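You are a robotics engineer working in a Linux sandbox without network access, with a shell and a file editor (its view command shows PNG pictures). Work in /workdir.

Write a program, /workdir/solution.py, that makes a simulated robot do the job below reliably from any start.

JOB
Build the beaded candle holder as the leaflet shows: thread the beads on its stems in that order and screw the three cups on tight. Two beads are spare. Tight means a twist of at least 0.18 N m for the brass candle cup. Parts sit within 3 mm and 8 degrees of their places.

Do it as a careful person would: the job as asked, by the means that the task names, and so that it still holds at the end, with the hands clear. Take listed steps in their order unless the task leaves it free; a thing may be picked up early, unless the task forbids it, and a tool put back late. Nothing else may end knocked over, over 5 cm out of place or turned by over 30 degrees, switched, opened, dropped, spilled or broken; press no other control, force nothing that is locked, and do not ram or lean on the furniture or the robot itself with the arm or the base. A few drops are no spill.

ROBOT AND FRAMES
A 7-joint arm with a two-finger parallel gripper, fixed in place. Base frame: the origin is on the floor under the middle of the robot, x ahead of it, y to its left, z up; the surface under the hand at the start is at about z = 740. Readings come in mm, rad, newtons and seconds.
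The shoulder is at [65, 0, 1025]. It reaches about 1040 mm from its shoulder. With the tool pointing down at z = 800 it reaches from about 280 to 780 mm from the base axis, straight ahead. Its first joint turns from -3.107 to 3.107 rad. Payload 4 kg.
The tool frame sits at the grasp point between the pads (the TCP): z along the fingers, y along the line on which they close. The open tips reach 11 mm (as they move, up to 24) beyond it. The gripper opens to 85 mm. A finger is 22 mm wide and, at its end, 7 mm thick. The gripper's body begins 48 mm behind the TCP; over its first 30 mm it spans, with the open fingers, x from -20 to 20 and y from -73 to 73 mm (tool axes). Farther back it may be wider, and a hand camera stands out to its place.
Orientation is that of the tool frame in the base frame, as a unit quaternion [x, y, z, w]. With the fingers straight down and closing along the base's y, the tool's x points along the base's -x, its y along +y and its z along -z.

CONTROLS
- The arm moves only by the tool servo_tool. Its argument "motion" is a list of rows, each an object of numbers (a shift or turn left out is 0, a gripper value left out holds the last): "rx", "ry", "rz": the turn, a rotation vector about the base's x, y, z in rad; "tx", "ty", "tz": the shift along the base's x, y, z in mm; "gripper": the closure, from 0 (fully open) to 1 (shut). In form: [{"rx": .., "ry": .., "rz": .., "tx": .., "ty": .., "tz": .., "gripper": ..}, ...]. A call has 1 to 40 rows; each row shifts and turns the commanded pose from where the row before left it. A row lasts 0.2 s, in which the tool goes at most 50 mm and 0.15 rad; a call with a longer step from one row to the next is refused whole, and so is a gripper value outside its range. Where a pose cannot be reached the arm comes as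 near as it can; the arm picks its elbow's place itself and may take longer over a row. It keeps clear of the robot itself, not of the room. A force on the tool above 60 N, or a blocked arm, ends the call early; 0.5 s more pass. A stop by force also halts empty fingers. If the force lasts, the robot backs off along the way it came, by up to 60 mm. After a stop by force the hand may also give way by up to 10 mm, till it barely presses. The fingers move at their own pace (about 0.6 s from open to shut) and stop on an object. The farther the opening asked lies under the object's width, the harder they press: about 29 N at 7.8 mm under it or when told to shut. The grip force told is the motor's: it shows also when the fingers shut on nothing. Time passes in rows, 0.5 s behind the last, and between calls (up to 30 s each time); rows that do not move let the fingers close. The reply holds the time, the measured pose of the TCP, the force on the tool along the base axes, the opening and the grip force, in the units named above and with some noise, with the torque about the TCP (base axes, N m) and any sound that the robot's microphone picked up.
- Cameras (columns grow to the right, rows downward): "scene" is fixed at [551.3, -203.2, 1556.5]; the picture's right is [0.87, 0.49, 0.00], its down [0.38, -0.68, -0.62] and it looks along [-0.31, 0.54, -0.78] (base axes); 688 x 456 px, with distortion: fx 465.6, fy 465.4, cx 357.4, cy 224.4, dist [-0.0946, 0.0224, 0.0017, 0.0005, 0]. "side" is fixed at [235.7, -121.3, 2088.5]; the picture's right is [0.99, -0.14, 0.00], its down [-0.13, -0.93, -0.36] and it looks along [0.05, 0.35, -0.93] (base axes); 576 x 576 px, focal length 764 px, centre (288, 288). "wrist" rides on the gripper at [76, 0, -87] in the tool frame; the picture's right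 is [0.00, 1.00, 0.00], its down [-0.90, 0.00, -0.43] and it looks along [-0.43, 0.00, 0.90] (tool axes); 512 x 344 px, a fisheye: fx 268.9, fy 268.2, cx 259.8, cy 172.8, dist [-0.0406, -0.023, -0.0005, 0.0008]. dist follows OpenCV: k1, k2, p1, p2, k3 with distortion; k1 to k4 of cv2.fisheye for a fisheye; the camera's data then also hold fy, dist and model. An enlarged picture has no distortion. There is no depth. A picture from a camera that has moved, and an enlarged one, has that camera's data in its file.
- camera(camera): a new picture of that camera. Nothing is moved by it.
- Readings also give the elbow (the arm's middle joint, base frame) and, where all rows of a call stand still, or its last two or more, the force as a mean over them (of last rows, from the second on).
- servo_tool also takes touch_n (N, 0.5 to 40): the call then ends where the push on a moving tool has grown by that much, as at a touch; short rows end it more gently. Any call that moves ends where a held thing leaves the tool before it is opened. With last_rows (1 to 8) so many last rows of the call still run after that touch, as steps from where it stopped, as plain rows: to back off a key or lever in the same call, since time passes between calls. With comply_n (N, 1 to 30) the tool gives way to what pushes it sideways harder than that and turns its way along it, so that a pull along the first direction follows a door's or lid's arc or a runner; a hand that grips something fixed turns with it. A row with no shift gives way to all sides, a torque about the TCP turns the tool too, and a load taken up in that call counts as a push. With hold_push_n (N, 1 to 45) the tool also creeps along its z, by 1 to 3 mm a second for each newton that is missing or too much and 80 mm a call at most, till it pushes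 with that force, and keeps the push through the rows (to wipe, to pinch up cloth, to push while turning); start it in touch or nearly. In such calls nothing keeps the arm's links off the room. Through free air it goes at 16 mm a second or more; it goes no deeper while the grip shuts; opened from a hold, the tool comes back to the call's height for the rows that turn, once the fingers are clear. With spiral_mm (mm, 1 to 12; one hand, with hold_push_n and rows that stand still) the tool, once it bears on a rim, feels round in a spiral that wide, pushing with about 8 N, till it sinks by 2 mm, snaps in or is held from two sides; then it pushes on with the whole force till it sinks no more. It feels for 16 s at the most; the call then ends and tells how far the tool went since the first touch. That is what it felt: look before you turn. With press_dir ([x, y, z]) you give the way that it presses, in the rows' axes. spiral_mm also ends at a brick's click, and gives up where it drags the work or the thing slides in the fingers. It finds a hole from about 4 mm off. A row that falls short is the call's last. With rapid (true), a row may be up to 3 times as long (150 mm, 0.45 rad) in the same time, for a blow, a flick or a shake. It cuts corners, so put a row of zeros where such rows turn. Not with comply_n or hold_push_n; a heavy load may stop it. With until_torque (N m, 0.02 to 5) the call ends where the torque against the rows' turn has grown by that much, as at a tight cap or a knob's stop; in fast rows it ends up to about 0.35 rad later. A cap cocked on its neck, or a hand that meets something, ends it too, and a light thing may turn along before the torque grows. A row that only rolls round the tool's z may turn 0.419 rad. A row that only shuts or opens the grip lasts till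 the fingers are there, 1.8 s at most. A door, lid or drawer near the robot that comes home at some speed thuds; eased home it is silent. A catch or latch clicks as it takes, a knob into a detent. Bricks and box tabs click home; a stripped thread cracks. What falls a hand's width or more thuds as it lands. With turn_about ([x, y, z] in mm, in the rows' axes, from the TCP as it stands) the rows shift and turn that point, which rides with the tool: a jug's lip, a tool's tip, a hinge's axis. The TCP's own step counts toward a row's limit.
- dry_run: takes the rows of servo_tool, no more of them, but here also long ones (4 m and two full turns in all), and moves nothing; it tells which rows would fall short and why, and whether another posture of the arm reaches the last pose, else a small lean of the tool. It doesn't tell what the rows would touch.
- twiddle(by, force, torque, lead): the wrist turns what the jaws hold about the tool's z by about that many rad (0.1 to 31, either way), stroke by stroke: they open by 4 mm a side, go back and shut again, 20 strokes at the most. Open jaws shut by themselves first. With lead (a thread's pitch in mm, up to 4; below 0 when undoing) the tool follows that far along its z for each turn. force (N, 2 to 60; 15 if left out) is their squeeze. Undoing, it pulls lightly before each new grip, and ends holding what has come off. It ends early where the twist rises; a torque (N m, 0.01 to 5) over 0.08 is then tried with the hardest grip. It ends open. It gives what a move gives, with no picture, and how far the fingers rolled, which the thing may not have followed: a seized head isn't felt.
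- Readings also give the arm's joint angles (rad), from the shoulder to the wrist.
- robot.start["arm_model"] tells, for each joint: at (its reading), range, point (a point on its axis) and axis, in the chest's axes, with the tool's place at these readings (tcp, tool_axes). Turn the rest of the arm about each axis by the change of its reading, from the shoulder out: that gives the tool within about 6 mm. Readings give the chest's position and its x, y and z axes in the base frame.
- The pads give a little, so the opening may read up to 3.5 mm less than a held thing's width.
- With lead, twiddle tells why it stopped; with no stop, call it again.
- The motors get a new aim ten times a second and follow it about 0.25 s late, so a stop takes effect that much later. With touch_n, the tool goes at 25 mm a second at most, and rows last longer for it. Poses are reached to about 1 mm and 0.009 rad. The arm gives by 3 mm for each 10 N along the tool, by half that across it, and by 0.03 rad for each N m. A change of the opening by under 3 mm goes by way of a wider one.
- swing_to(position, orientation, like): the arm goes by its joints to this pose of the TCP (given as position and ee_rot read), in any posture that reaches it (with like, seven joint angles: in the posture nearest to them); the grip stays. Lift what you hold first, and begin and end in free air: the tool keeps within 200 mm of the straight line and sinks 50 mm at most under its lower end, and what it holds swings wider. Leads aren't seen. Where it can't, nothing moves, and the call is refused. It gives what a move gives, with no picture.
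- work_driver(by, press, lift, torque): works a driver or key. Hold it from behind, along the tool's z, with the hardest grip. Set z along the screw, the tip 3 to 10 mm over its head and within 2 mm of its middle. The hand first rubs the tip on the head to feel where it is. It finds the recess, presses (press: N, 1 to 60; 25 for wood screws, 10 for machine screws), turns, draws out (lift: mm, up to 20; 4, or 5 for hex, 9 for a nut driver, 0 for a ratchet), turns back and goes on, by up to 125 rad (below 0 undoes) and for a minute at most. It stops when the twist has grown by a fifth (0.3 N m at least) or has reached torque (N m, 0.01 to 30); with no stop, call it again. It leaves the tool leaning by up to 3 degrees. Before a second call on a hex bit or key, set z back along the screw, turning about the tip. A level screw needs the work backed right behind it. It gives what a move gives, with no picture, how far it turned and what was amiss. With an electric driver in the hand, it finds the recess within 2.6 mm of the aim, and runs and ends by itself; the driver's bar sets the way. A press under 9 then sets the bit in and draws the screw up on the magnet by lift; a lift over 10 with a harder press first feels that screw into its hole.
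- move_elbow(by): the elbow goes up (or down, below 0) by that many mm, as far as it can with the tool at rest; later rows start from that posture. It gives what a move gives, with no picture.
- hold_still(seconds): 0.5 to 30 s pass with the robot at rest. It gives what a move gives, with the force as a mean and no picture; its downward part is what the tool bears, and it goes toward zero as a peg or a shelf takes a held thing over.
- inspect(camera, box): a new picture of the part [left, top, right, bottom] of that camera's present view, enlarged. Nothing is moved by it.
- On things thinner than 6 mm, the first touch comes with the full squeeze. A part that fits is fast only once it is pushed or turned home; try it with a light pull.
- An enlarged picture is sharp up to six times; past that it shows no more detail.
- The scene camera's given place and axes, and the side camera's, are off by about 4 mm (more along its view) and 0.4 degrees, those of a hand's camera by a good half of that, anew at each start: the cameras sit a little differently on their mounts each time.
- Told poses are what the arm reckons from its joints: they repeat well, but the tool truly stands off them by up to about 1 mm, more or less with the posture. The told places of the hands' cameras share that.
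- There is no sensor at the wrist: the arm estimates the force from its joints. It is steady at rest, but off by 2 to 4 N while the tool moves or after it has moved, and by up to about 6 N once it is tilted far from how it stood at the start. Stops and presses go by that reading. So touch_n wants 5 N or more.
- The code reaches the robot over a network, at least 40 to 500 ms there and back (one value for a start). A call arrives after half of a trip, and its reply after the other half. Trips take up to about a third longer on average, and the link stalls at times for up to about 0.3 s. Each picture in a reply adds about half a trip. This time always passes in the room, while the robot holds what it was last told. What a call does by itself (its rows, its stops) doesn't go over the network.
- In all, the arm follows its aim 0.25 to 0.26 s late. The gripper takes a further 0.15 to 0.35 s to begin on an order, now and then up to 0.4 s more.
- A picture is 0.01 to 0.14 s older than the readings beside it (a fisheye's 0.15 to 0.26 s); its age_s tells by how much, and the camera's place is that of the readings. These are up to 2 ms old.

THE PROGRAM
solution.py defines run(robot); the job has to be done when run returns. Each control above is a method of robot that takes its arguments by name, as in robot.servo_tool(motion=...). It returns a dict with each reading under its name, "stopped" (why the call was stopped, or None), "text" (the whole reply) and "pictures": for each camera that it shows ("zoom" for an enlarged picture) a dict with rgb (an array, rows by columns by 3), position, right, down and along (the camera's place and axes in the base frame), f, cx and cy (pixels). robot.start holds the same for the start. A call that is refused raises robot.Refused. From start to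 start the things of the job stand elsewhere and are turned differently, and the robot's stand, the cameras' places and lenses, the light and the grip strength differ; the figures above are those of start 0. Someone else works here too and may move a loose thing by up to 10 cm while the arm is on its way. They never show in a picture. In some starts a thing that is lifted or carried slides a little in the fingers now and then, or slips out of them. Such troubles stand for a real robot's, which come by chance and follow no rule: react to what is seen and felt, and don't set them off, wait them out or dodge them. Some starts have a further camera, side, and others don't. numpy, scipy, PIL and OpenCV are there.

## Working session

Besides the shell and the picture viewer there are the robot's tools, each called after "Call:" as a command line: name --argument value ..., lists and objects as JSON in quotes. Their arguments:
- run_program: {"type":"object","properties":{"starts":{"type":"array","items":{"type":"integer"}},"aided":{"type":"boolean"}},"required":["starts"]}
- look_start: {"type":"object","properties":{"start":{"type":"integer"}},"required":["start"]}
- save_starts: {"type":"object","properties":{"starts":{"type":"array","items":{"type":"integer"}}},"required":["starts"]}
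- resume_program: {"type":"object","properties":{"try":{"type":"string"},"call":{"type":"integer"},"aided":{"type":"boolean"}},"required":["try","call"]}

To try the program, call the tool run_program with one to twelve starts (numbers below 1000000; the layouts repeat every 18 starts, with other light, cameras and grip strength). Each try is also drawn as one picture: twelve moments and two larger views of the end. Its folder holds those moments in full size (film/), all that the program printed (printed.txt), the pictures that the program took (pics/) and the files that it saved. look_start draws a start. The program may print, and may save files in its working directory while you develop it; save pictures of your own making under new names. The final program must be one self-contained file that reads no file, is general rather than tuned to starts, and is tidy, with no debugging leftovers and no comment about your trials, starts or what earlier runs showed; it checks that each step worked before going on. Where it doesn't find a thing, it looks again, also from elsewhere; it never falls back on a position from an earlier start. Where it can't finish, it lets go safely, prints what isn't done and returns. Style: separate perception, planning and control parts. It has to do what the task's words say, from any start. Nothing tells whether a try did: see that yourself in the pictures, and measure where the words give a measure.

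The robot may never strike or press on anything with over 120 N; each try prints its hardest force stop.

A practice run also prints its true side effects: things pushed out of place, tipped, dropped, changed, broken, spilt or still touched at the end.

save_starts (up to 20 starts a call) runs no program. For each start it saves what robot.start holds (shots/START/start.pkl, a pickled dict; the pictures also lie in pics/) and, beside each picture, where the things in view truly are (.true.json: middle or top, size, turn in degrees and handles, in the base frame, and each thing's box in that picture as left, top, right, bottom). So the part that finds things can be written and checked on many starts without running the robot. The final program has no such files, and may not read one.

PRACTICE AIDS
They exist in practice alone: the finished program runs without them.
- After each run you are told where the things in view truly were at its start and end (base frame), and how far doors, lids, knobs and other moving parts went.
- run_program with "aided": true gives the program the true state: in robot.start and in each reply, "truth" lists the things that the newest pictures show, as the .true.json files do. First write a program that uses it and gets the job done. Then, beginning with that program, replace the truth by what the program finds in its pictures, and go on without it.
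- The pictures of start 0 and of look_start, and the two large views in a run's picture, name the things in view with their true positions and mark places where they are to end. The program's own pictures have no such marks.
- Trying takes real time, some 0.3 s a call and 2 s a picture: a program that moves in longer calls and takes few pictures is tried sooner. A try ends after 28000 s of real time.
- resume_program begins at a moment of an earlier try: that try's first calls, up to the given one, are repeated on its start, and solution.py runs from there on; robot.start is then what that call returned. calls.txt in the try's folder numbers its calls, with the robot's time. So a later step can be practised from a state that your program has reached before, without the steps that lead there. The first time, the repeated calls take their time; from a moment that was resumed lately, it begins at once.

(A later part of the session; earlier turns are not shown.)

```bash
cd /workdir && ls && wc -l src/* && cat build.sh && cat exp.py && cat devrec.py && cat src/70_control.py
```

```text
base.pkl
build.sh
col.pkl
cor0.pkl
dev.py
devrec.py
exp.py
exp2.py
exp_thread.py
facet.py
lg.py
lib0.py
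maps.pkl
mont.py
pics
runs
shots
solution.py
src
start0
t1.py
t10.py
t11.py
t12.py
t2.py
t3.py
t4.py
t5.py
t6.py
t7.py
t8.py
t9.py
tri.py
v
   81 src/10_geometry.py
  218 src/20_kit.py
   61 src/25_hand.py
  237 src/30_view.py
  108 src/35_fixtures.py
  213 src/40_parts.py
   56 src/50_arm_model.py
  263 src/55_planner.py
  143 src/70_control.py
  343 src/80_job.py
 1723 total
#!/bin/sh
# ./build.sh exp.py  -> dev build ;  ./build.sh -> final
cd /workdir; if [ -n "$1" ]; then cat src/*.py devrec.py "$@" > solution.py; else cat src/*.py > solution.py; fi
python3 -c "import solution" && wc -l solution.py
class Done(Exception): pass
def run(robot):
    sys.stdout=open('log.txt','w',buffering=1); robot=Rec(robot); np.set_printoptions(precision=2,suppress=True,linewidth=200,floatmode='fixed')
    j=Job(robot); robot.state=lambda:dump(j)
    def t(stem): raise Done
    j.tighten=t
    try: j.build()
    except Exception:
        import traceback; traceback.print_exc(file=sys.stdout)
    robot.save()

import sys, pickle, time
class Rec:
    def __init__(s,robot):
        s._r=robot; s.start=robot.start; s.Refused=robot.Refused; s.log=[]; s.last=robot.start; s.tag=''; s.n=0; s.state=lambda:None
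    def __getattr__(s,k):
        f=getattr(s._r,k)
        def g(**a):
            s.n+=1
            r=f(**a)
            if 'position' in r: s.last=r
            if r.get('stopped') or r.get('heard') or k=='twiddle': print(f'   [{s.n} {k} t={r["time"]}]',r.get('stopped'),'|',r.get('heard'),'|',r['position'],r['wrist_force'],r['opening'],r.get('fingers rolled',''))
            for c,p in r.get('pictures',{}).items():
                p=dict(p); p['rgb']=cv2.imencode('.jpg',np.ascontiguousarray(p['rgb'][...,::-1]),[1,97,cv2.IMWRITE_JPEG_SAMPLING_FACTOR,cv2.IMWRITE_JPEG_SAMPLING_FACTOR_444])[1].ravel()
                s.log.append(dict(pic=p,cam=c,tag=s.tag,n=s.n,truth=r.get('truth'),state=s.state(),reply={k:v for k,v in s.last.items() if k not in('pictures','truth','arm_model','text')}))
            return r
        return g
    def save(s): pickle.dump(s.log,open('log.pkl','wb')); sys.stdout.flush()
def dump(job):
    b=job.bench; P=lambda p:p and (p.p,p.R)
    return dict(level=b.level,holder=P(b.holder),board=P(b.board),tips=list(b.tips),stacks=[list(x) for x in b.stacks],parts=[(p.name,P(p.pose),p.detail) for p in b.parts],cor=P(job.arm.correction),held=job.held and (job.held.name,P(job.held.pose)))

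# ======================================================================================
# Control
# ======================================================================================

class Trouble(Exception):
    """A step did not go as planned; unless that is final, the job looks again and tries anew."""

    def __init__(self, reason, final=False):
        super().__init__(reason)
        self.final = final


class Arm:
    """Moves the tool, works the fingers and takes pictures."""
    FULL_OPENING = 85.0

    def __init__(self, robot):
        self.robot, self.reach = robot, Reach(robot.start)
        self.note(robot.start, steady=False)
        self.lens = robot.start["pictures"]["wrist"]
        self.mount = self.pose.inverse() @ View(self.lens).told
        self.correction = Pose(np.zeros(3))
        self.unwound = False

    def call(self, control, **arguments):
        try:
            return getattr(self.robot, control)(**arguments)
        except self.robot.Refused as refusal:
            raise Trouble(f"{control} was refused: {refusal}") from refusal

    def note(self, reply, steady=True):
        """Take in a reply. Rows count from the commanded pose, so that is tracked beside the measured one."""
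        self.reply = reply
        self.pose = Pose(np.array(reply["position"], float), Rotation.from_quat(reply["ee_rot"]).as_matrix())
        self.opening = float(reply["opening"])
        if steady and not reply["stopped"] and self.miss(self.command) < 2.5:
            lag = Rotation.from_matrix(self.pose.R @ self.command.R.T).as_rotvec()
            self.command = Pose(self.command.p + 0.1 * (self.pose.p - self.command.p), turn(0.1 * lag) @ self.command.R)
        else:
            self.command = self.pose
        return reply

    def miss(self, goal):
        """Distance from a goal, a degree counting as much as a millimetre."""
        angle = Rotation.from_matrix(self.pose.R @ goal.R.T).magnitude()
        return max(float(np.linalg.norm(self.pose.p - goal.p)), float(np.degrees(angle)))

    @staticmethod
    def row(a, b):
        values = np.r_[b.p - a.p, Rotation.from_matrix(b.R @ a.R.T).as_rotvec()]
        return dict(zip(("tx", "ty", "tz", "rx", "ry", "rz"), map(float, values)))

    def steps(self, goals, pace):
        """Poses 0.2 s apart that ease in and out of each goal."""
        poses = [self.command]
        for goal in goals:
            at, length, angle = self.reach.between(poses[-1], goal)
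            for count in itertools.count(1):
                ramp = np.minimum(np.minimum(np.arange(1, count + 1), np.arange(count, 0, -1)) * 0.34, 1.0)
                if ramp.sum() >= max(length / pace, angle / 0.14):
                    break
            poses += [at(s) for s in np.cumsum(ramp) / ramp.sum()]
        return poses

    def follow(self, goals, opening=None, pace=45.0, rest=0, **options):
        """Go through the goals in turn. Returns why the move was stopped, or None."""
        poses = self.steps(goals, pace)
        poses += [poses[-1]] * rest
        for first in range(0, len(poses) - 1, 40):
            stretch = [self.command] + poses[first + 1:first + 41]
            rows = [self.row(a, b) for a, b in zip(stretch, stretch[1:])]
            if opening is not None:
                rows[0]["gripper"] = self.closure(opening)
            self.command = stretch[-1]
            stopped = self.note(self.call("servo_tool", motion=rows, **options))["stopped"]
            if stopped:
                return stopped
            if self.miss(stretch[-1]) > 5:
                return "the arm fell short"
        return None

    def go(self, *goals, **options):
        stopped = self.follow(goals, **options)
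        if stopped:
            raise Trouble(stopped)

    def feel_toward(self, goal, pace, force=6.0):
        """Move gently until the goal or a touch. Returns whether the move ended early."""
        return self.follow([goal], pace=pace, rest=1, touch_n=force) is not None

    def closure(self, opening):
        return float(np.clip(1 - opening / self.FULL_OPENING, 0, 1))

    def grip(self, opening):
        self.note(self.call("servo_tool", motion=[{"gripper": self.closure(opening)}]))

    def unwind(self, goal):
        """Swing to a pose in the plain elbow-up posture, from which all of the table is in reach."""
        bearing = self.reach.bearing(goal.p)
        like = [bearing, 0.3, 0.0, 1.4, 0.0, 1.4, float(self.reach.facing(goal) - bearing)]
        with contextlib.suppress(Trouble):
            self.note(self.call("swing_to", position=goal.p.tolist(), like=like,
                                orientation=Rotation.from_matrix(goal.R).as_quat().tolist()), steady=False)
            self.unwound = True

    def raise_elbow(self):
        """The elbow creeps sideways as the tool turns. Bring it back up, short of the top, where it would jerk."""
        sag = self.reach.elbow(self.pose)[2] - self.reply["elbow"][2]
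        if sag > 25:
            print('   elbow',round(sag))
            reply = self.call("move_elbow", by=float(sag - 12))
            if np.linalg.norm(reply["position"] - self.pose.p) > 2:
                reply = self.call("hold_still", seconds=1.0)
            self.note(reply)

    def spin_on(self, angle):
        """Screw what lies between the fingers on by that angle. Returns whether the twist rose before that."""
        reply = self.note(self.call("twiddle", by=angle, force=15, torque=0.25, lead=THREAD_PITCH), steady=False)
        return "twist" in (reply["stopped"] or "")

    def _view(self, picture):
        return View(picture, self.correction, Hand(self.pose, self.opening))

    def look(self):
        return self._view(self.call("camera", camera="wrist")["pictures"]["wrist"])

    def look_at_room(self):
        return View(self.call("camera", camera="scene")["pictures"]["scene"])

    def look_closely(self, points, margin):
        """An enlarged picture of the points with so many mm around them."""
        points = np.atleast_2d(points)
        lens = View(self.lens)
        lens.camera = self.pose @ self.mount @ self.correction
        uv = lens.project(points)
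        pads = np.array([[margin * lens.scale(p)] for p in points])
        low, high = (uv - pads).min(0), (uv + pads).max(0)
        half = float(np.clip((high - low).max() / 2, 40, lens.size.min() / 2))
        middle = np.clip((low + high) / 2, half, lens.size - half)
        box = [int(v) for v in np.r_[middle - half, middle + half]]
        return self._view(self.call("inspect", camera="wrist", box=box)["pictures"]["zoom"])
```

```bash
cd /workdir && cat src/80_job.py
```

```text
# ======================================================================================
# The job
# ======================================================================================

class Job:
    """Builds the holder part by part, and looks again after anything unexpected."""
    ATTEMPTS = 14
    CLOSE_DETAIL = 5.0
    TIGHT = 0.3

    def __init__(self, robot):
        self.arm, self.bench = Arm(robot), Bench()
        self.planner = Planner(self.arm.reach, self.bench, self.arm.mount.p)
        self.held = None
        self.tight = set()

    def travel(self, goal, opening=None):
        arm = self.arm
        path = self.planner.route(arm.command, goal, max(arm.opening, opening or 0), self.held)
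        if path is None:
            raise Trouble("there is no free way")
        arm.go(*path, opening=opening, rest=1)
        arm.raise_elbow()

    def visit(self, poses):
        """Go to the first of the poses that can be reached. Returns whether there was one."""
        for pose in itertools.islice(poses, 3):
            try:
                self.travel(pose)
                return True
            except Trouble as trouble:
                print('   visit failed',trouble)
                continue
        return False

    # ---- Taking stock ----

    def holder_sightings(self):
        """Places of the holder and the leaflet's board as seen from high above, led by the room's camera."""
        arm, planner = self.arm, self.planner
        room = arm.look_at_room()
        leads = [(score, pose) for score, pose in holder_candidates(room, np.zeros(2), 900, 6) if score > 0.4]
        bearings = [arm.reach.bearing(pose.p) for _, pose in leads[:1]]
        bearings += list(arm.reach.bearing(arm.pose.p) + np.radians([0, -35, -70, 35, 70]))
        for bearing, (radius, tilt) in itertools.product(bearings, [(480, 15), (560, 5)]):
            lookout = planner.lookout(bearing, radius, 350, deg(tilt))
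            if not arm.unwound:
                arm.unwind(lookout)
            if not self.visit([lookout]):
                continue
            view, ranking = arm.look(), []
            for score, pose in holder_candidates(view, planner.lookout(bearing, 600, 0).p, 420, 3):
                backing = max((other for other, lead in leads if flat_distance(lead.p, pose.p) < 25), default=0.0)
                if score + backing > 0.55:
                    board, match = find_board([room, view], Pose(np.r_[pose.p[:2], TABLE], pose.R))
                    print('holder %.2f %.2f %.2f'%(score,backing,match),pose.p)
                    ranking.append((score + backing + 2 * match if match > 0.45 else 0.0, pose, board))
            rank, holder, board = max(ranking, key=lambda entry: entry[0], default=(0.0, None, None))
            if rank > 1.7:
                yield holder, board
            room = arm.look_at_room()

    def sight_tip(self, guess, swivel, tilt, within):
        """Look at a stem's tip from one side. Returns the view and the tip's place in it, or None."""
        pose = Pose(guess + UP * 55, tool_axes(self.arm.reach.bearing(guess) + deg(swivel), deg(tilt)))
        if not (self.planner.is_free(pose) and self.visit([pose])):
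            return None
        view = self.arm.look_closely(guess, within + 10)
        fit = fit_tip(view, guess, within)
        print('tip',swivel,tilt,fit.pose.p-guess,'%.2f'%fit.support)
        return (view, fit.pose.p) if fit.support > 0.5 else None

    def measure_stems(self):
        """True up the hand camera on the middle stem's tip, then find the outer tips. Returns whether all were seen."""
        arm, bench = self.arm, self.bench
        sightings = []
        for count, (swivel, tilt) in enumerate([(0, 0), (-70, 0), (-75, 28), (0, -12), (70, 0), (75, 28),
                                                (35, 10), (-35, 10), (-100, 10), (100, 10)]):
            if count >= 6 and len(sightings) >= 5:
                break
            guess = np.median([seen for _, seen in sightings], axis=0) if sightings else bench.tips[1]
            sightings += filter(None, [self.sight_tip(guess, swivel, tilt, 12)])
        if len(sightings) < 4:
            return False
        arm.correction, middle = calibrate(sightings, bench.tips[1][2])
        print('cal',arm.correction.p,np.degrees(Rotation.from_matrix(arm.correction.R).as_rotvec()),middle)
        bench.set_holder(Pose(middle, bench.holder.R))
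        ends = []
        for tip in bench.tips[::2]:
            found = filter(None, (self.sight_tip(tip, swivel, 0, 9) for swivel in (0, -45, 45)))
            ends += itertools.islice((seen for _, seen in found if abs(flat_distance(seen, middle) - STEM_PITCH) < 2.5), 1)
        if len(ends) == 2:
            bench.set_holder(Pose(middle, turn(azimuth_of(ends[1] - ends[0]) * UP)))
        return len(ends) == 2

    def find_holder(self):
        for holder, self.bench.board in self.holder_sightings():
            self.bench.set_holder(holder)
            if self.measure_stems():
                return
        raise Trouble("the holder is not to be seen")

    def glance(self):
        """Take a wide picture and bring the list of loose parts up to date."""
        top = TopView(self.arm.look(), self.bench, self.held)
        update_parts(self.bench, top)
        self.bench.grey = 0.8 * self.bench.grey + 0.2 * top.grey
        self.bench.note_spots(top.bare_spots())

    def look_at(self, point, distance, swivel=0):
        views = self.planner.views_of(point, distance, (swivel, 0, 60, -60), (10, 0, 22, 35, 48, -12), self.arm.opening, self.held)
        if self.visit(views):
            self.glance()

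    def survey(self, sweep=0):
        """Look over the whole work area; each further sweep looks from other places."""
        distance, swivel, alongs = [(340, 0, (-390, -130, 130, 390)),
                                    (300, 40, (-480, -240, 0, 240, 480)),
                                    (260, -50, (-500, -300, -100, 100, 300, 500))][sweep % 3]
        for along, across in [(along, -150) for along in alongs] + [(along, 110) for along in alongs[::-1]]:
            self.look_at(self.bench.holder.to_world([along, across, 0]), distance, swivel)
        print('survey',sorted((p.name,round(p.votes.get(p.name,0),1)) for p in self.bench.parts))

    # ---- Picking and putting down ----

    def choose(self, name, stem):
        """The part of that kind that is easiest to take, with its grasp."""
        for sweep in range(1, 5):
            options = []
            for part in self.bench.parts:
                if part.name == name and part.failures < 3 * sweep and (grasp := self.planner.grasp(part, stem)):
                    doubt = 6 * max(0.0, 0.6 - part.votes[name])
                    options.append((grasp.cost + doubt + 2 * part.failures, len(options), part, grasp))
            if options:
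                return min(options)[2:]
            if sweep < 4:
                self.survey(sweep)
        raise Trouble(f"no {name} part is in sight and within reach", final=True)

    def approach(self, name, stem):
        """Hover over a part of that kind and measure it. Returns it with the grasp to take."""
        arm, bench = self.arm, self.bench
        part, grasp = self.choose(name, stem)
        for _ in range(3):
            self.travel(grasp.hover, grasp.opening)
            self.glance()
            if part not in bench.parts or part.name != name:
                self.look_at(part.pose.p, 280)
                raise Trouble(f"the {name} part is no longer where it was")
            pose = examine_loose(arm.look_closely(part.pose.p, part.kind.ball + 13), part, bench)
            if pose is None:
                part.failures += 1
                raise Trouble(f"the {name} part is not clearly seen")
            part.pose, part.detail = pose, self.CLOSE_DETAIL
            grasp = self.planner.grasp(part, stem, arm.pose)
            if grasp is None:
                part.failures += 1
                raise Trouble(f"the fingers find no room at the {name} part")
            if arm.miss(grasp.hover) < 22:
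                break
        self.travel(grasp.hover, grasp.opening)
        return part, grasp

    def pick(self, name, stem):
        arm, bench = self.arm, self.bench
        part, grasp = self.approach(name, stem)
        print('   grasp cost %.1f tilt %.0f swivel %.0f'%(grasp.cost,np.degrees(angle_between(grasp.pose.axis,-UP)),np.degrees(arm.reach.facing(grasp.pose)-arm.reach.bearing(grasp.pose.p))))
        part.failures += 1
        if arm.feel_toward(grasp.pose, 5.0):
            if arm.miss(grasp.pose) > 7:
                arm.go(grasp.hover)
                raise Trouble(f"a finger met something beside the {name} part")
            arm.go(arm.pose.shifted(3 * UP))
        arm.grip(0.0)
        print('   grip',arm.opening,arm.reply['grasp_force'],arm.pose.p-grasp.pose.p)
        if abs(arm.opening - grasp.width) > 4:
            arm.grip(grasp.opening)
            arm.go(grasp.hover)
            raise Trouble(f"the fingers missed the {name} part")
        bench.parts.remove(part)
        inside = upended(name, arm.pose.inverse() @ part.pose)
        self.held = Part(name, Pose(inside.p * [1, 0, 1], inside.R))
        arm.go(arm.command.shifted(UP * 40), pace=20, rest=1)
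        self.measure_held(arm.look_closely(arm.pose.to_world(self.held.pose.p), part.kind.ball + 6))

    def measure_held(self, view):
        """Bring the held part's pose in the fingers up to date. Returns whether it was clearly seen."""
        self.check_grip()
        fit = examine_held(view, self.held, self.bench)
        inside = upended(self.held.name, self.arm.pose.inverse() @ fit.pose)
        print('   held',inside.p,inside.axis,'moved %.1f %.0fdeg sup %.2f hole %.2f share %.2f'%(np.linalg.norm(inside.p-self.held.pose.p),np.degrees(angle_between(inside.axis,self.held.pose.axis)),fit.support,fit.hole,fit.share))
        seen = fit.support > 0.42 and abs(inside.p[1]) < 4
        if seen:
            self.held.pose = inside
        return seen

    def check_grip(self):
        if self.arm.opening < 7:
            raise Trouble(f"the {self.held.name} part has slipped out")

    def put_down(self):
        """Stand the held part on a bare spot of the table, so that it can be taken anew."""
        arm, bench, held = self.arm, self.bench, self.held
        for _ in range(3):
            pose = self.planner.landing(held, arm.pose)
            if pose is None:
                raise Trouble("there is no room to put the part down")
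            if arm.miss(pose.shifted(UP * 50)) < 15:
                break
            self.travel(pose.shifted(UP * 50))
            self.glance()
            self.measure_held(arm.look_closely(arm.pose.to_world(held.pose.p), held.kind.ball + 6))
        self.travel(pose.shifted(UP * 50))
        arm.feel_toward(pose.shifted(UP * 6), 5.0) or arm.feel_toward(pose.shifted(UP * -3), 1.5)
        print('   put down',arm.pose.p-pose.p)
        self.check_grip()
        bench.parts.append(Part(held.name, arm.pose @ held.pose, 1.0, {held.name: 1.0}))
        self.let_go(16)
        arm.go(arm.command.shifted(-50 * arm.command.axis), pace=20)

    def let_go(self, spread):
        self.arm.grip(max(self.arm.opening, self.held.kind.width) + spread)
        self.held = None

    # ---- Work at the stems ----

    def line_up(self, stem):
        """Hold the part beside a stem's tip and measure both. Returns the way down, or None if there is none."""
        arm, bench, held = self.arm, self.bench, self.held
        for _ in range(4):
            plan = self.planner.threading(held, stem)
            if plan is None:
                return None
            self.travel(plan.viewing(arm.mount.p))
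            before, tip = held.pose, bench.tips[stem]
            view = arm.look_closely([tip - UP * 8, arm.pose.to_world(held.pose.p)], held.kind.ball + 4)
            if not self.measure_held(view):
                raise Trouble(f"the {held.name} part is not clearly seen in the fingers")
            if angle_between(before.axis, held.pose.axis) < deg(5) and np.linalg.norm(before.p - held.pose.p) < 4:
                fit = fit_tip(view, tip, 5, [(held.kind.shape, arm.pose @ held.pose)], slack=1.5)
                print('   tip',fit.pose.p-tip,'sup %.2f share %.2f'%(fit.support,fit.share),'tilt %.0f depth %.0f'%(np.degrees(angle_between(plan.axes[:,2],-UP)),plan.depth))
                if fit.support < 0.45:
                    raise Trouble("the stem's tip is not clearly seen")
                return Threading(swing(plan.axes @ held.pose.axis, UP) @ plan.axes, held, fit.pose.p, plan.depth)
        raise Trouble(f"the {held.name} part keeps sliding in the fingers")

    def insert(self, plan):
        """Bring the held part down over the stem, and make sure that the stem is in its hole."""
        arm, held = self.arm, self.held
        arm.go(plan.at(-14), plan.at(-3), pace=15, rest=1)
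        if not arm.feel_toward(plan.at(min(plan.depth, CUP_LEAD_IN + 2)), 2.5) and plan.depth > CUP_LEAD_IN + 2:
            arm.feel_toward(plan.at(plan.depth), 5.0, 8.0)
        self.measure_held(arm.look_closely(arm.pose.to_world(held.pose.p), held.kind.ball + 8))
        pose = arm.pose @ held.pose
        depth = plan.tip[2] - pose.p[2] + held.kind.shape.height / 2
        print('   inserted depth %.1f of %.1f'%(depth,plan.depth),(pose.p-plan.tip)[:2],'lean %.1f'%np.degrees(angle_between(pose.axis,UP)),arm.reply['wrist_force'])
        if depth < 5 or flat_distance(pose.p, plan.tip) > 4.5 or angle_between(pose.axis, UP) > deg(16):
            raise Trouble(f"the stem missed the hole of the {held.name} part")

    def leave_stem(self):
        """Rise straight off a stem that stands between or just under the fingers."""
        arm = self.arm
        for tip in self.bench.tips:
            if flat_distance(tip, arm.pose.p) < 40 and arm.pose.p[2] < tip[2] + 60:
                arm.go(Pose(np.r_[arm.command.p[:2], tip[2] + 66], arm.command.R), pace=20)

    def gap_under(self, name, stem, count):
        """How far above its seat a part sits on a stem, or None if it is not there; two sides are tried."""
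        arm, bench = self.arm, self.bench
        seat, tip, gap = bench.seat(stem, name, count).p, bench.tips[stem], None
        poses = [Pose(tip + UP * 66, tool_axes(arm.reach.bearing(tip) + deg(swivel), deg(tilt)))
                 for swivel, tilt in ((0, 0), (-60, 0), (60, 0), (0, 10), (-60, 10), (60, 10))]
        poses = sorted(filter(self.planner.is_free, poses), key=arm.miss)
        for pose in poses[:2]:
            if self.visit([pose]):
                gap = examine_stack(arm.look_closely([seat, tip], KINDS[name].ball + 4), name, stem, bench, count)
                if gap is not None and abs(gap) < 5:
                    break
        return gap

    def mount(self, name, stem):
        """Get a part of that kind onto a stem."""
        arm, bench = self.arm, self.bench
        for _ in range(self.ATTEMPTS):
            try:
                if self.held is None:
                    self.pick(name, stem)
                plan = self.line_up(stem) if self.held.failures < 4 else None
                if plan is None:
                    self.put_down()
                    continue
                self.insert(plan)
                if name == "cup":
                    arm.spin_on(2.5 * np.pi)
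                self.let_go(14)
                at_stem = True
            except Trouble as trouble:
                print('  TROUBLE',trouble)
                if trouble.final:
                    raise
                at_stem = self.recover(stem)
            if at_stem and self.settle(name, stem):
                bench.stacks[stem].append(name)
                return
        raise Trouble(f"the {name} part does not go on its stem")

    def recover(self, stem):
        """Get clear after a mishap. Returns whether the held part was lost close to the stem."""
        arm, lost_at = self.arm, None
        if self.held and arm.opening < 7:
            lost_at = arm.pose.to_world(self.held.pose.p)
            self.let_go(14)
        elif self.held:
            self.held.failures += 1
        try:
            self.leave_stem()
        except Trouble:
            return self.recover(stem) if self.held and arm.opening < 7 else False
        if lost_at is not None:
            self.look_at(np.r_[lost_at[:2], self.bench.level], 330)
        return lost_at is not None and flat_distance(lost_at, self.bench.tips[stem]) < 60

    def settle(self, name, stem):
        """Whether the part has come to rest on the stem's stack."""
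        self.leave_stem()
        gap = self.gap_under(name, stem, len(self.bench.stacks[stem]))
        print('  settled',name,stem,gap,'t',self.arm.reply['time'])
        if gap is None:
            self.look_at(self.bench.holder.p, 330)
        return gap is not None

    def build(self):
        self.find_holder()
        self.survey()
        for step in STEPS:
            for stem in (0, 2, 1):
                if step[stem]:
                    print('==',step[stem],stem,'call',self.arm.robot.n)
                    self.mount(step[stem], stem)
                if step[stem] == "cup":
                    self.tighten(stem)
```

```bash
cd /workdir && tail -n 30 runs/025_start26/log.txt | cut -c1-260; grep -n "^==" runs/025_start26/log.txt
```

```text
   held [ 0.80  0.24 12.65] [ 0.02  0.00 -1.00] moved 1.5 1deg sup 0.83 hole 0.71 share 0.84
   held [ 0.61  0.44 13.18] [ 0.01 -0.01 -1.00] moved 0.6 1deg sup 0.85 hole 0.75 share 0.86
   tip [-0.03  0.01 -0.00] sup 0.76 share 1.00 tilt 1 depth 31
   held [ 0.98  0.45 12.54] [ 0.01 -0.01 -1.00] moved 0.7 0deg sup 0.74 hole 0.50 share 0.86
   inserted depth 30.6 of 31.0 [0.26 0.15] lean 0.2 [0.4, 0.5, 1.1]
   stack blue [0.00 0.25 1.39] along 0.9 sup 0.71 hole 0.34
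  settled blue 1 1.3944376568517445 t 542.0
== cup 0 call 331
   loose cup [442.53 570.66 759.43] tilt 0 sup 0.78 hole 0.00 share 1.00 height 0.3
   grasp cost 0.1 tilt 0 swivel -0
   grip 27.6 20.1 [ 0.29  0.29 -0.05]
   held [-0.43  0.08 23.61] [ 0.01  0.01 -1.00] moved 0.2 1deg sup 0.81 hole 0.00 share 0.74
   held [-0.60  0.22 23.66] [ 0.01  0.01 -1.00] moved 0.2 0deg sup 0.77 hole 0.00 share 0.75
   tip [-0.37 -0.34  0.00] sup 0.56 share 1.00 tilt 1 depth 10
   held [-0.21  0.09 23.37] [ 0.01  0.01 -1.00] moved 0.5 0deg sup 0.85 hole 0.00 share 0.75
   inserted depth 7.4 of 10.0 [0.10 0.49] lean 0.4 [1.0, -0.2, 5.0]
   [345 twiddle t=595.6] None | None | [307.8, 569.3, 914.5] [-0.6, 0.2, 0.5] 42.4 7.854
   stack cup [-0.06  0.14  2.41] along -0.2 sup 0.84 hole 0.00
  settled cup 0 2.409189928172414 t 601.0
Traceback (most recent call last):
  File "solution.py", line 1751, in run
    try: j.build()
         ~~~~~~~^^
  File "solution.py", line 1723, in build
    self.tighten(stem)
    ~~~~~~~~~~~~^^^^^^
  File "solution.py", line 1749, in t
    def t(stem): raise Done
                 ^^^^^^^^^^
<run_path>.Done
12:== orange 0 call 36
23:== orange 2 call 54
34:== black 1 call 72
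45:== white 0 call 90
56:== white 2 call 108
67:== white 1 call 126
80:== blue 0 call 147
92:== blue 2 call 169
103:== red 1 call 187
114:== teal 0 call 205
125:== teal 2 call 223
136:== teal 1 call 241
147:== red 0 call 259
158:== red 2 call 277
169:== orange 1 call 295
180:== blue 1 call 313
191:== cup 0 call 331
```

```bash
cd /workdir && cat src/10_geometry.py src/20_kit.py src/25_hand.py
```

```text
"""Build the beaded candle holder: thread sixteen beads on three stems and screw on three cups.

Lengths are in mm, angles in rad, forces in N; places are in the robot's base frame.
The file has five parts: the kit, perception, planning, control and the job itself.
"""
import contextlib
import itertools
from dataclasses import dataclass, field

import cv2
import numpy as np
from scipy import ndimage
from scipy.optimize import least_squares, minimize
from scipy.spatial.transform import Rotation

UP = np.array([0.0, 0.0, 1.0])
deg = np.radians


def unit(v):
    v = np.asarray(v, float)
    return v / (np.linalg.norm(v, axis=-1, keepdims=True) + 1e-12)


def wrap(angle):
    return (angle + np.pi) % (2 * np.pi) - np.pi


def heading(azimuth):
    return np.array([np.cos(azimuth), np.sin(azimuth), 0.0])


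def azimuth_of(v):
    return float(np.arctan2(v[1], v[0]))


def turn(rotvec):
    return Rotation.from_rotvec(rotvec).as_matrix()


def angle_between(a, b):
    return float(np.arccos(np.clip(unit(a) @ unit(b), -1, 1)))


def swing(a, b):
    """The smallest rotation that takes direction a to direction b."""
    normal = np.cross(a, b)
    if np.linalg.norm(normal) < 1e-9:
        normal = np.cross(a, [0.6, 0.8, 0.0])
    return turn(unit(normal) * angle_between(a, b))


def flat_distance(a, b):
    return float(np.hypot(a[0] - b[0], a[1] - b[1]))


@dataclass
class Pose:
    """A place p and axes R (as columns)."""
    p: np.ndarray
    R: np.ndarray = field(default_factory=lambda: np.eye(3))

    @property
    def axis(self):
        return self.R[:, 2]

    def to_world(self, points):
        return np.asarray(points) @ self.R.T + self.p

    def to_local(self, points):
        return (np.asarray(points) - self.p) @ self.R

    def __matmul__(self, other):
        return Pose(self.to_world(other.p), self.R @ other.R)

    def inverse(self):
        return Pose(-self.R.T @ self.p, self.R.T)

    def shifted(self, by):
        return Pose(self.p + by, self.R)


# ======================================================================================
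# The kit
# ======================================================================================

class Shape:
    """A turned solid about its own z axis.

    The profile lists (radius, height, mark) from the bottom round the outside to the top.
    The mark tells how that ring shows in a picture: not by itself (SMOOTH), as an edge
    (CREASE) or as the edge of a dark hole (HOLE).
    """
    SMOOTH, CREASE, HOLE = 0, 1, 2

    def __init__(self, profile, sides=40, hollow=False):
        self.profile = np.array(profile, float)
        self.sides, self.hollow, self.faceted = sides, hollow, sides < 12
        r, z, mark = self.profile.T
        self.radius, self.low, self.high = r.max(), z.min(), z.max()
        self.height = self.high - self.low
        angles = (np.arange(sides) + 0.5) * 2 * np.pi / sides
        grid = np.stack([np.outer(r, np.cos(angles)), np.outer(r, np.sin(angles)), np.outer(z, np.ones(sides))], -1)
        self.corners = grid.reshape(-1, 3)
        onward = np.roll(grid, -1, 1)
        normals = unit(np.cross(onward[:-1] - grid[:-1] + onward[1:] - grid[1:], grid[1:] - grid[:-1]))
        rings = [(grid[i], onward[i], normals[i - 1], normals[i], mark[i]) for i in range(1, len(r) - 1)]
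        ribs = [(grid[i], grid[i + 1], np.roll(normals[i], 1, 0), normals[i],
                 self.CREASE if self.faceted and r[i] != r[i + 1] and z[i] != z[i + 1] and min(r[i:i + 2]) > 4
                 else self.SMOOTH) for i in range(len(r) - 1)]
        rows = []
        for start, end, left, right, kind in rings + ribs:
            pieces = max(1, round(np.linalg.norm(end[0] - start[0]) / 1.5))
            for share in (np.arange(pieces) + 0.5) / pieces:
                rows.append(np.column_stack([start + share * (end - start), unit(end - start), left, right,
                                             np.full(sides, kind),
                                             np.linalg.norm(end - start, axis=1) / pieces]))
        rows = np.vstack(rows)
        self.points, self.tangents, self.left, self.right = np.split(rows[:, :12], 4, axis=1)
        self.marks, self.lengths = rows[:, 12], rows[:, 13]
        self.section = np.zeros((int(self.height * 5) + 3, int(self.radius * 5) + 3), np.uint8)
        outline = np.vstack([[0, z[0]], self.profile[:, :2], [0, z[-1]]]) - [0, self.low]
        cv2.fillPoly(self.section, [np.round(outline * 5 + [0, 1]).astype(np.int32)], 1)
        self.section = cv2.erode(self.section, np.ones((3, 3), np.uint8))

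    def contains(self, points):
        row = np.clip(np.round((points[..., 2] - self.low) * 5 + 1), 0, self.section.shape[0] - 1)
        col = np.clip(np.round(np.hypot(points[..., 0], points[..., 1]) * 5), 0, self.section.shape[1] - 1)
        return self.section[row.astype(int), col.astype(int)] > 0

    def reach(self, pose, direction):
        """How far the solid extends from its middle in a direction."""
        return float((self.corners @ (pose.R.T @ direction)).max())


def bead(side, sides=40):
    """A bead from the upper half of its side, listed from the waist to the top face."""
    top = side[-1][1]
    upper = side + [(3.5, top, Shape.CREASE), (2.5, top - 1, Shape.HOLE), (2.5, top - 3, Shape.SMOOTH)]
    lower = [(r, -z, mark) for r, z, mark in reversed(upper) if z > 0]
    return Shape(lower + upper, sides)


def bulge(waist, face, top, mark):
    """A side that runs in a circular arc from the waist to the edge of the top face."""
    arc = ((waist - face) ** 2 + top ** 2) / (2 * (waist - face))
    angles = np.linspace(0, np.arcsin(min(1.0, top / arc)), 7)[:-1]
    return [(waist - arc * (1 - np.cos(a)), arc * np.sin(a), Shape.SMOOTH) for a in angles] + [(face, top, mark)]



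@dataclass(frozen=True)
class Kind:
    """A sort of part. Along its axis, the pads take it at `hold` and the finger tips stay above `floor`."""
    shape: Shape
    width: float
    hold: float
    floor: float

    @property
    def ball(self):
        return float(np.linalg.norm(self.shape.corners, axis=1).max())


SOFT, EDGE = Shape.SMOOTH, Shape.CREASE
KINDS = {
    "orange": Kind(bead([(13.37, 4.0, EDGE), (6.94, 11.5, EDGE)], sides=8), 27.0, 0.0, -11.5),
    "white": Kind(bead([(14.86, 3.5, EDGE), (13.35, 5.0, EDGE)]), 30.0, 1.5, -5.0),
    "blue": Kind(bead(bulge(13.2, 7.0, 11.5, SOFT)), 27.0, 0.0, -11.5),
    "teal": Kind(bead(bulge(14.72, 10.4, 8.0, EDGE)), 30.0, 0.0, -8.0),
    "red": Kind(bead(bulge(11.31, 8.8, 14.0, EDGE)), 23.0, 0.0, -14.0),
    "black": Kind(bead([(12.88, 8.5, EDGE), (11.4, 10.0, EDGE)]), 26.0, 0.0, -10.0),
    "green": Kind(bead(bulge(13.2, 7.0, 11.5, SOFT)), 27.0, 0.0, -11.5),
    "pink": Kind(bead(bulge(14.72, 10.4, 8.0, EDGE)), 30.0, 0.0, -8.0),
    "cup": Kind(Shape([(2.5, -17, SOFT), (2.5, -19, SOFT), (11.65, -19, SOFT), (11.65, -11, SOFT),
                       (22.85, -4.2, EDGE), (22.85, -3.0, EDGE), (13.3, -5.6, EDGE), (13.3, 17, SOFT),
                       (14.45, 19, EDGE), (11.8, 19, EDGE), (11.0, -5, SOFT), (0.01, -5, SOFT)], hollow=True),
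                28.0, 17.0, -2.0),
}
STEM_TIP = Shape([(2, -20, SOFT), (2, -12.1, EDGE), (2, -1.05, EDGE), (1, 0, EDGE), (0.01, 0, SOFT)], sides=24)

# The leaflet's steps: what goes on the left, middle and right stem. The green and the pink bead are spare.
STEPS = [("orange", "black", "orange"),
         ("white", "white", "white"),
         ("blue", "red", "blue"),
         ("teal", "teal", "teal"),
         ("red", "orange", "red"),
         (None, "blue", None),
         ("cup", "cup", "cup")]

# Colours as logarithms of red over green and of green over blue. Hues are angles about grey in that plane:
# the middle and half width in degrees, then the least saturation. The brass cups have the orange beads' hue.
GREY, WOOD = np.array([0.04, 0.08]), np.array([0.17, 0.37])
HUES = {"red": (20, 22, 0.4), "orange": (70, 16, 0.47), "green": (138, 22, 0.25), "teal": (183, 20, 0.25),
        "blue": (256, 25, 0.2), "pink": (-18, 20, 0.15)}

TABLE, MAT = 740.0, 5.0
WORK_AREA = (610.0, 290.0)
FOOT = (240.0, 75.0, 20.0)
STEM_PITCH, STEM_HEIGHTS, COLLAR_HEIGHT = 85.0, (140.0, 160.0, 140.0), 30.0
THREAD_PITCH, CUP_LEAD_IN = 0.7, 8.0
BOARD, BOARD_LEAN = (420.0, 297.0), deg(30)
BOARD_PANEL = (9.0, 192.0, 16.0, 70.0)


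@dataclass(eq=False)
class Part:
    """A loose or held part; `detail` is the resolution, in pixels per mm, at which it was seen."""
    name: str
    pose: Pose
    detail: float = 0.0
    votes: dict = field(default_factory=dict)
    failures: int = 0

    @property
    def kind(self):
        return KINDS[self.name]


def grid(xs, ys, height=0.0):
    x, y = np.meshgrid(xs, ys)
    return np.stack([x, y, np.full(x.shape, height)], -1)


def balls_at(points, radius):
    points = np.reshape(points, (-1, 3))
    return np.column_stack([points, np.full(len(points), radius)])


class Bench:
    """What is known to stand on the table.

    The holder's frame lies on the table, with x along the row of stems and y away from the robot.
    """

    def __init__(self):
        self.level = TABLE
        self.holder = self.board = None
        self.tips = []
        self.stacks = ([], [], [])
        self.parts = []
        self.spots = {}
        self.grey = GREY

    def set_holder(self, pose):
        self.holder = Pose(np.r_[pose.p[:2], self.level], pose.R)
        self.tips = [self.holder.to_world([(i - 1) * STEM_PITCH, 0, height]) for i, height in enumerate(STEM_HEIGHTS)]

    def stack_top(self, stem, count=None):
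        filled = sum(KINDS[name].shape.height for name in self.stacks[stem][:count])
        return self.tips[stem][2] - STEM_HEIGHTS[stem] + COLLAR_HEIGHT + filled

    def seat(self, stem, name, count=None):
        """The place of a part that lies on so many others of a stack."""
        return Pose(np.r_[self.tips[stem][:2], self.stack_top(stem, count) + KINDS[name].shape.height / 2])

    def on_foot(self, points, margin=0.0):
        return (np.abs(self.holder.to_local(points)[..., :2]) < np.array(FOOT[:2]) / 2 + margin).all(-1)

    def note_spots(self, points):
        """Remember bare points of the table that lie among the parts, and so not near its edge."""
        corners = [part.pose.p[:2] for part in self.parts] + [tip[:2] for tip in self.tips]
        hull = cv2.convexHull(np.array(corners, np.float32))
        for point in points:
            if cv2.pointPolygonTest(hull, point[:2].tolist(), True) > 20:
                self.spots[tuple(point[:2] // 30)] = point

    def in_work_area(self, points):
        return (np.abs(self.holder.to_local(points)[..., :2]) < WORK_AREA).all(-1)

    def behind_board(self, eye, points):
        """Whether each point lies behind the leaflet's board, or is hidden by it from the eye."""
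        start, ends = self.board.to_local(eye), self.board.to_local(points) - [0, 0, 6]
        crossing = start + (ends - start) * (start[2] / (start[2] - ends[..., 2:] + 1e-9))
        hidden = (np.abs(crossing[..., 0]) < BOARD[0] / 2 + 8) & (crossing[..., 1] < BOARD[1] + 8)
        return (ends[..., 2] < 0) & (hidden | (np.abs(ends[..., 0]) < BOARD[0] / 2 + 8))

    def stem_balls(self, stem):
        tip = self.tips[stem]
        top = self.stack_top(stem, 0)
        balls = [balls_at([tip - UP * down for down in np.arange(1, tip[2] - top, 5)], 3.0),
                 balls_at(np.r_[tip[:2], top - 10], 13.0)]
        balls += [balls_at(self.seat(stem, name, i).p, KINDS[name].ball + 1) for i, name in enumerate(self.stacks[stem])]
        return np.vstack(balls)

    def board_balls(self):
        if self.board is None:
            return np.zeros((0, 4))
        face = grid(np.linspace(-1, 1, 18) * (BOARD[0] / 2 - 8), np.linspace(8, BOARD[1] - 8, 13), -9.0)
        return balls_at(self.board.to_world(face), 20.0)

    def balls(self, without=None):
        """Everything that stands on the table, as balls (x, y, z, radius)."""
        if self.holder is None:
            return np.zeros((0, 4))
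        foot = grid(np.linspace(-1, 1, 25) * (FOOT[0] / 2 - 5), np.linspace(-1, 1, 8) * (FOOT[1] / 2 - 5), FOOT[2] - 6)
        loose = [balls_at(part.pose.p, part.kind.ball + 1.5) for part in self.parts if part is not without]
        return np.vstack([balls_at(self.holder.to_world(foot), 8.0), self.board_balls(), *loose,
                          *map(self.stem_balls, range(3))])

class Hand:
    """The gripper, its camera and the wrist as boxes in the tool frame."""

    def __init__(self, pose, opening):
        self.pose = pose
        half, tip = opening / 2, self.tip(opening)
        finger = [(11, half, half + 7.5, tip - 38, tip),
                  (11, half, half + 13, tip - 38, tip - 17),
                  (13.5, half + 4, half + 22, tip - 46, tip - 29),
                  (19.5, half - 3, min(half + 36, 73), tip - 62, tip - 40),
                  (19.5, 7, min(half + 56, 73), -95, tip - 58)]
        boxes = [(-x, x, *sorted((side * y0, side * y1)), z0, z1) for x, y0, y1, z0, z1 in finger for side in (-1, 1)]
        self.fingers = len(boxes)
        boxes += [(-20, 20, -40, 40, -80, -48),
                  (-39, 39, -43, 43, -140, -78),
                  (-47, 47, -47, 47, -360, -135),
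                  (-58, -30, -22, 22, -138, -80),
                  (62, 104, -16, 16, -122, -79),
                  (30, 98, -47, 47, -195, -115)]
        boxes = np.array(boxes, float).reshape(-1, 3, 2)
        self.lows, self.highs = boxes[..., 0], boxes[..., 1]

    @staticmethod
    def tip(opening):
        """How far the finger tips reach beyond the TCP."""
        return 24.0 - 57.0 + np.sqrt(57.0 ** 2 - (opening / 2 - 6.2) ** 2)

    def hides(self, eye, points, margin=0.7):
        """Whether a finger lies between the eye and each point."""
        start, ray = self.pose.to_local(eye), (points - eye) @ self.pose.R + 1e-9
        hidden = np.zeros(points.shape[:-1], bool)
        for low, high in zip(self.lows[:self.fingers + 1] - margin, self.highs[:self.fingers + 1] + margin):
            a, b = (low - start) / ray, (high - start) / ray
            enter, leave = np.minimum(a, b).max(-1), np.maximum(a, b).min(-1)
            hidden |= (enter < leave) & (enter < 1) & (leave > 0)
        return hidden

    def distances(self, points):
        """Distance from each point to the hand."""
        local = self.pose.to_local(points)[:, None]
        return np.linalg.norm(np.maximum(np.maximum(self.lows - local, local - self.highs), 0), axis=-1).min(1)

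    def wireframes(self, margin):
        """Points on and in each box that the hand camera can see."""
        shares = np.array(list(itertools.product(np.linspace(0, 1, 4), repeat=3)))
        return [self.pose.to_world(low - margin + shares * (high - low + 2 * margin))
                for low, high in zip(self.lows[:self.fingers + 2], self.highs[:self.fingers + 2])]

    def bottoms(self):
        """Height of the lowest corner of each box."""
        rise = self.pose.R[2]
        return self.pose.p[2] + np.minimum(self.lows * rise, self.highs * rise).sum(1)


def tool_axes(azimuth, tilt=0.0):
    """Fingers down with the camera toward `azimuth`; a positive tilt leans the tips that way too."""
    z = heading(azimuth) * np.sin(tilt) - UP * np.cos(tilt)
    x = heading(azimuth) * np.cos(tilt) + UP * np.sin(tilt)
    return np.column_stack([x, np.cross(z, x), z])
```

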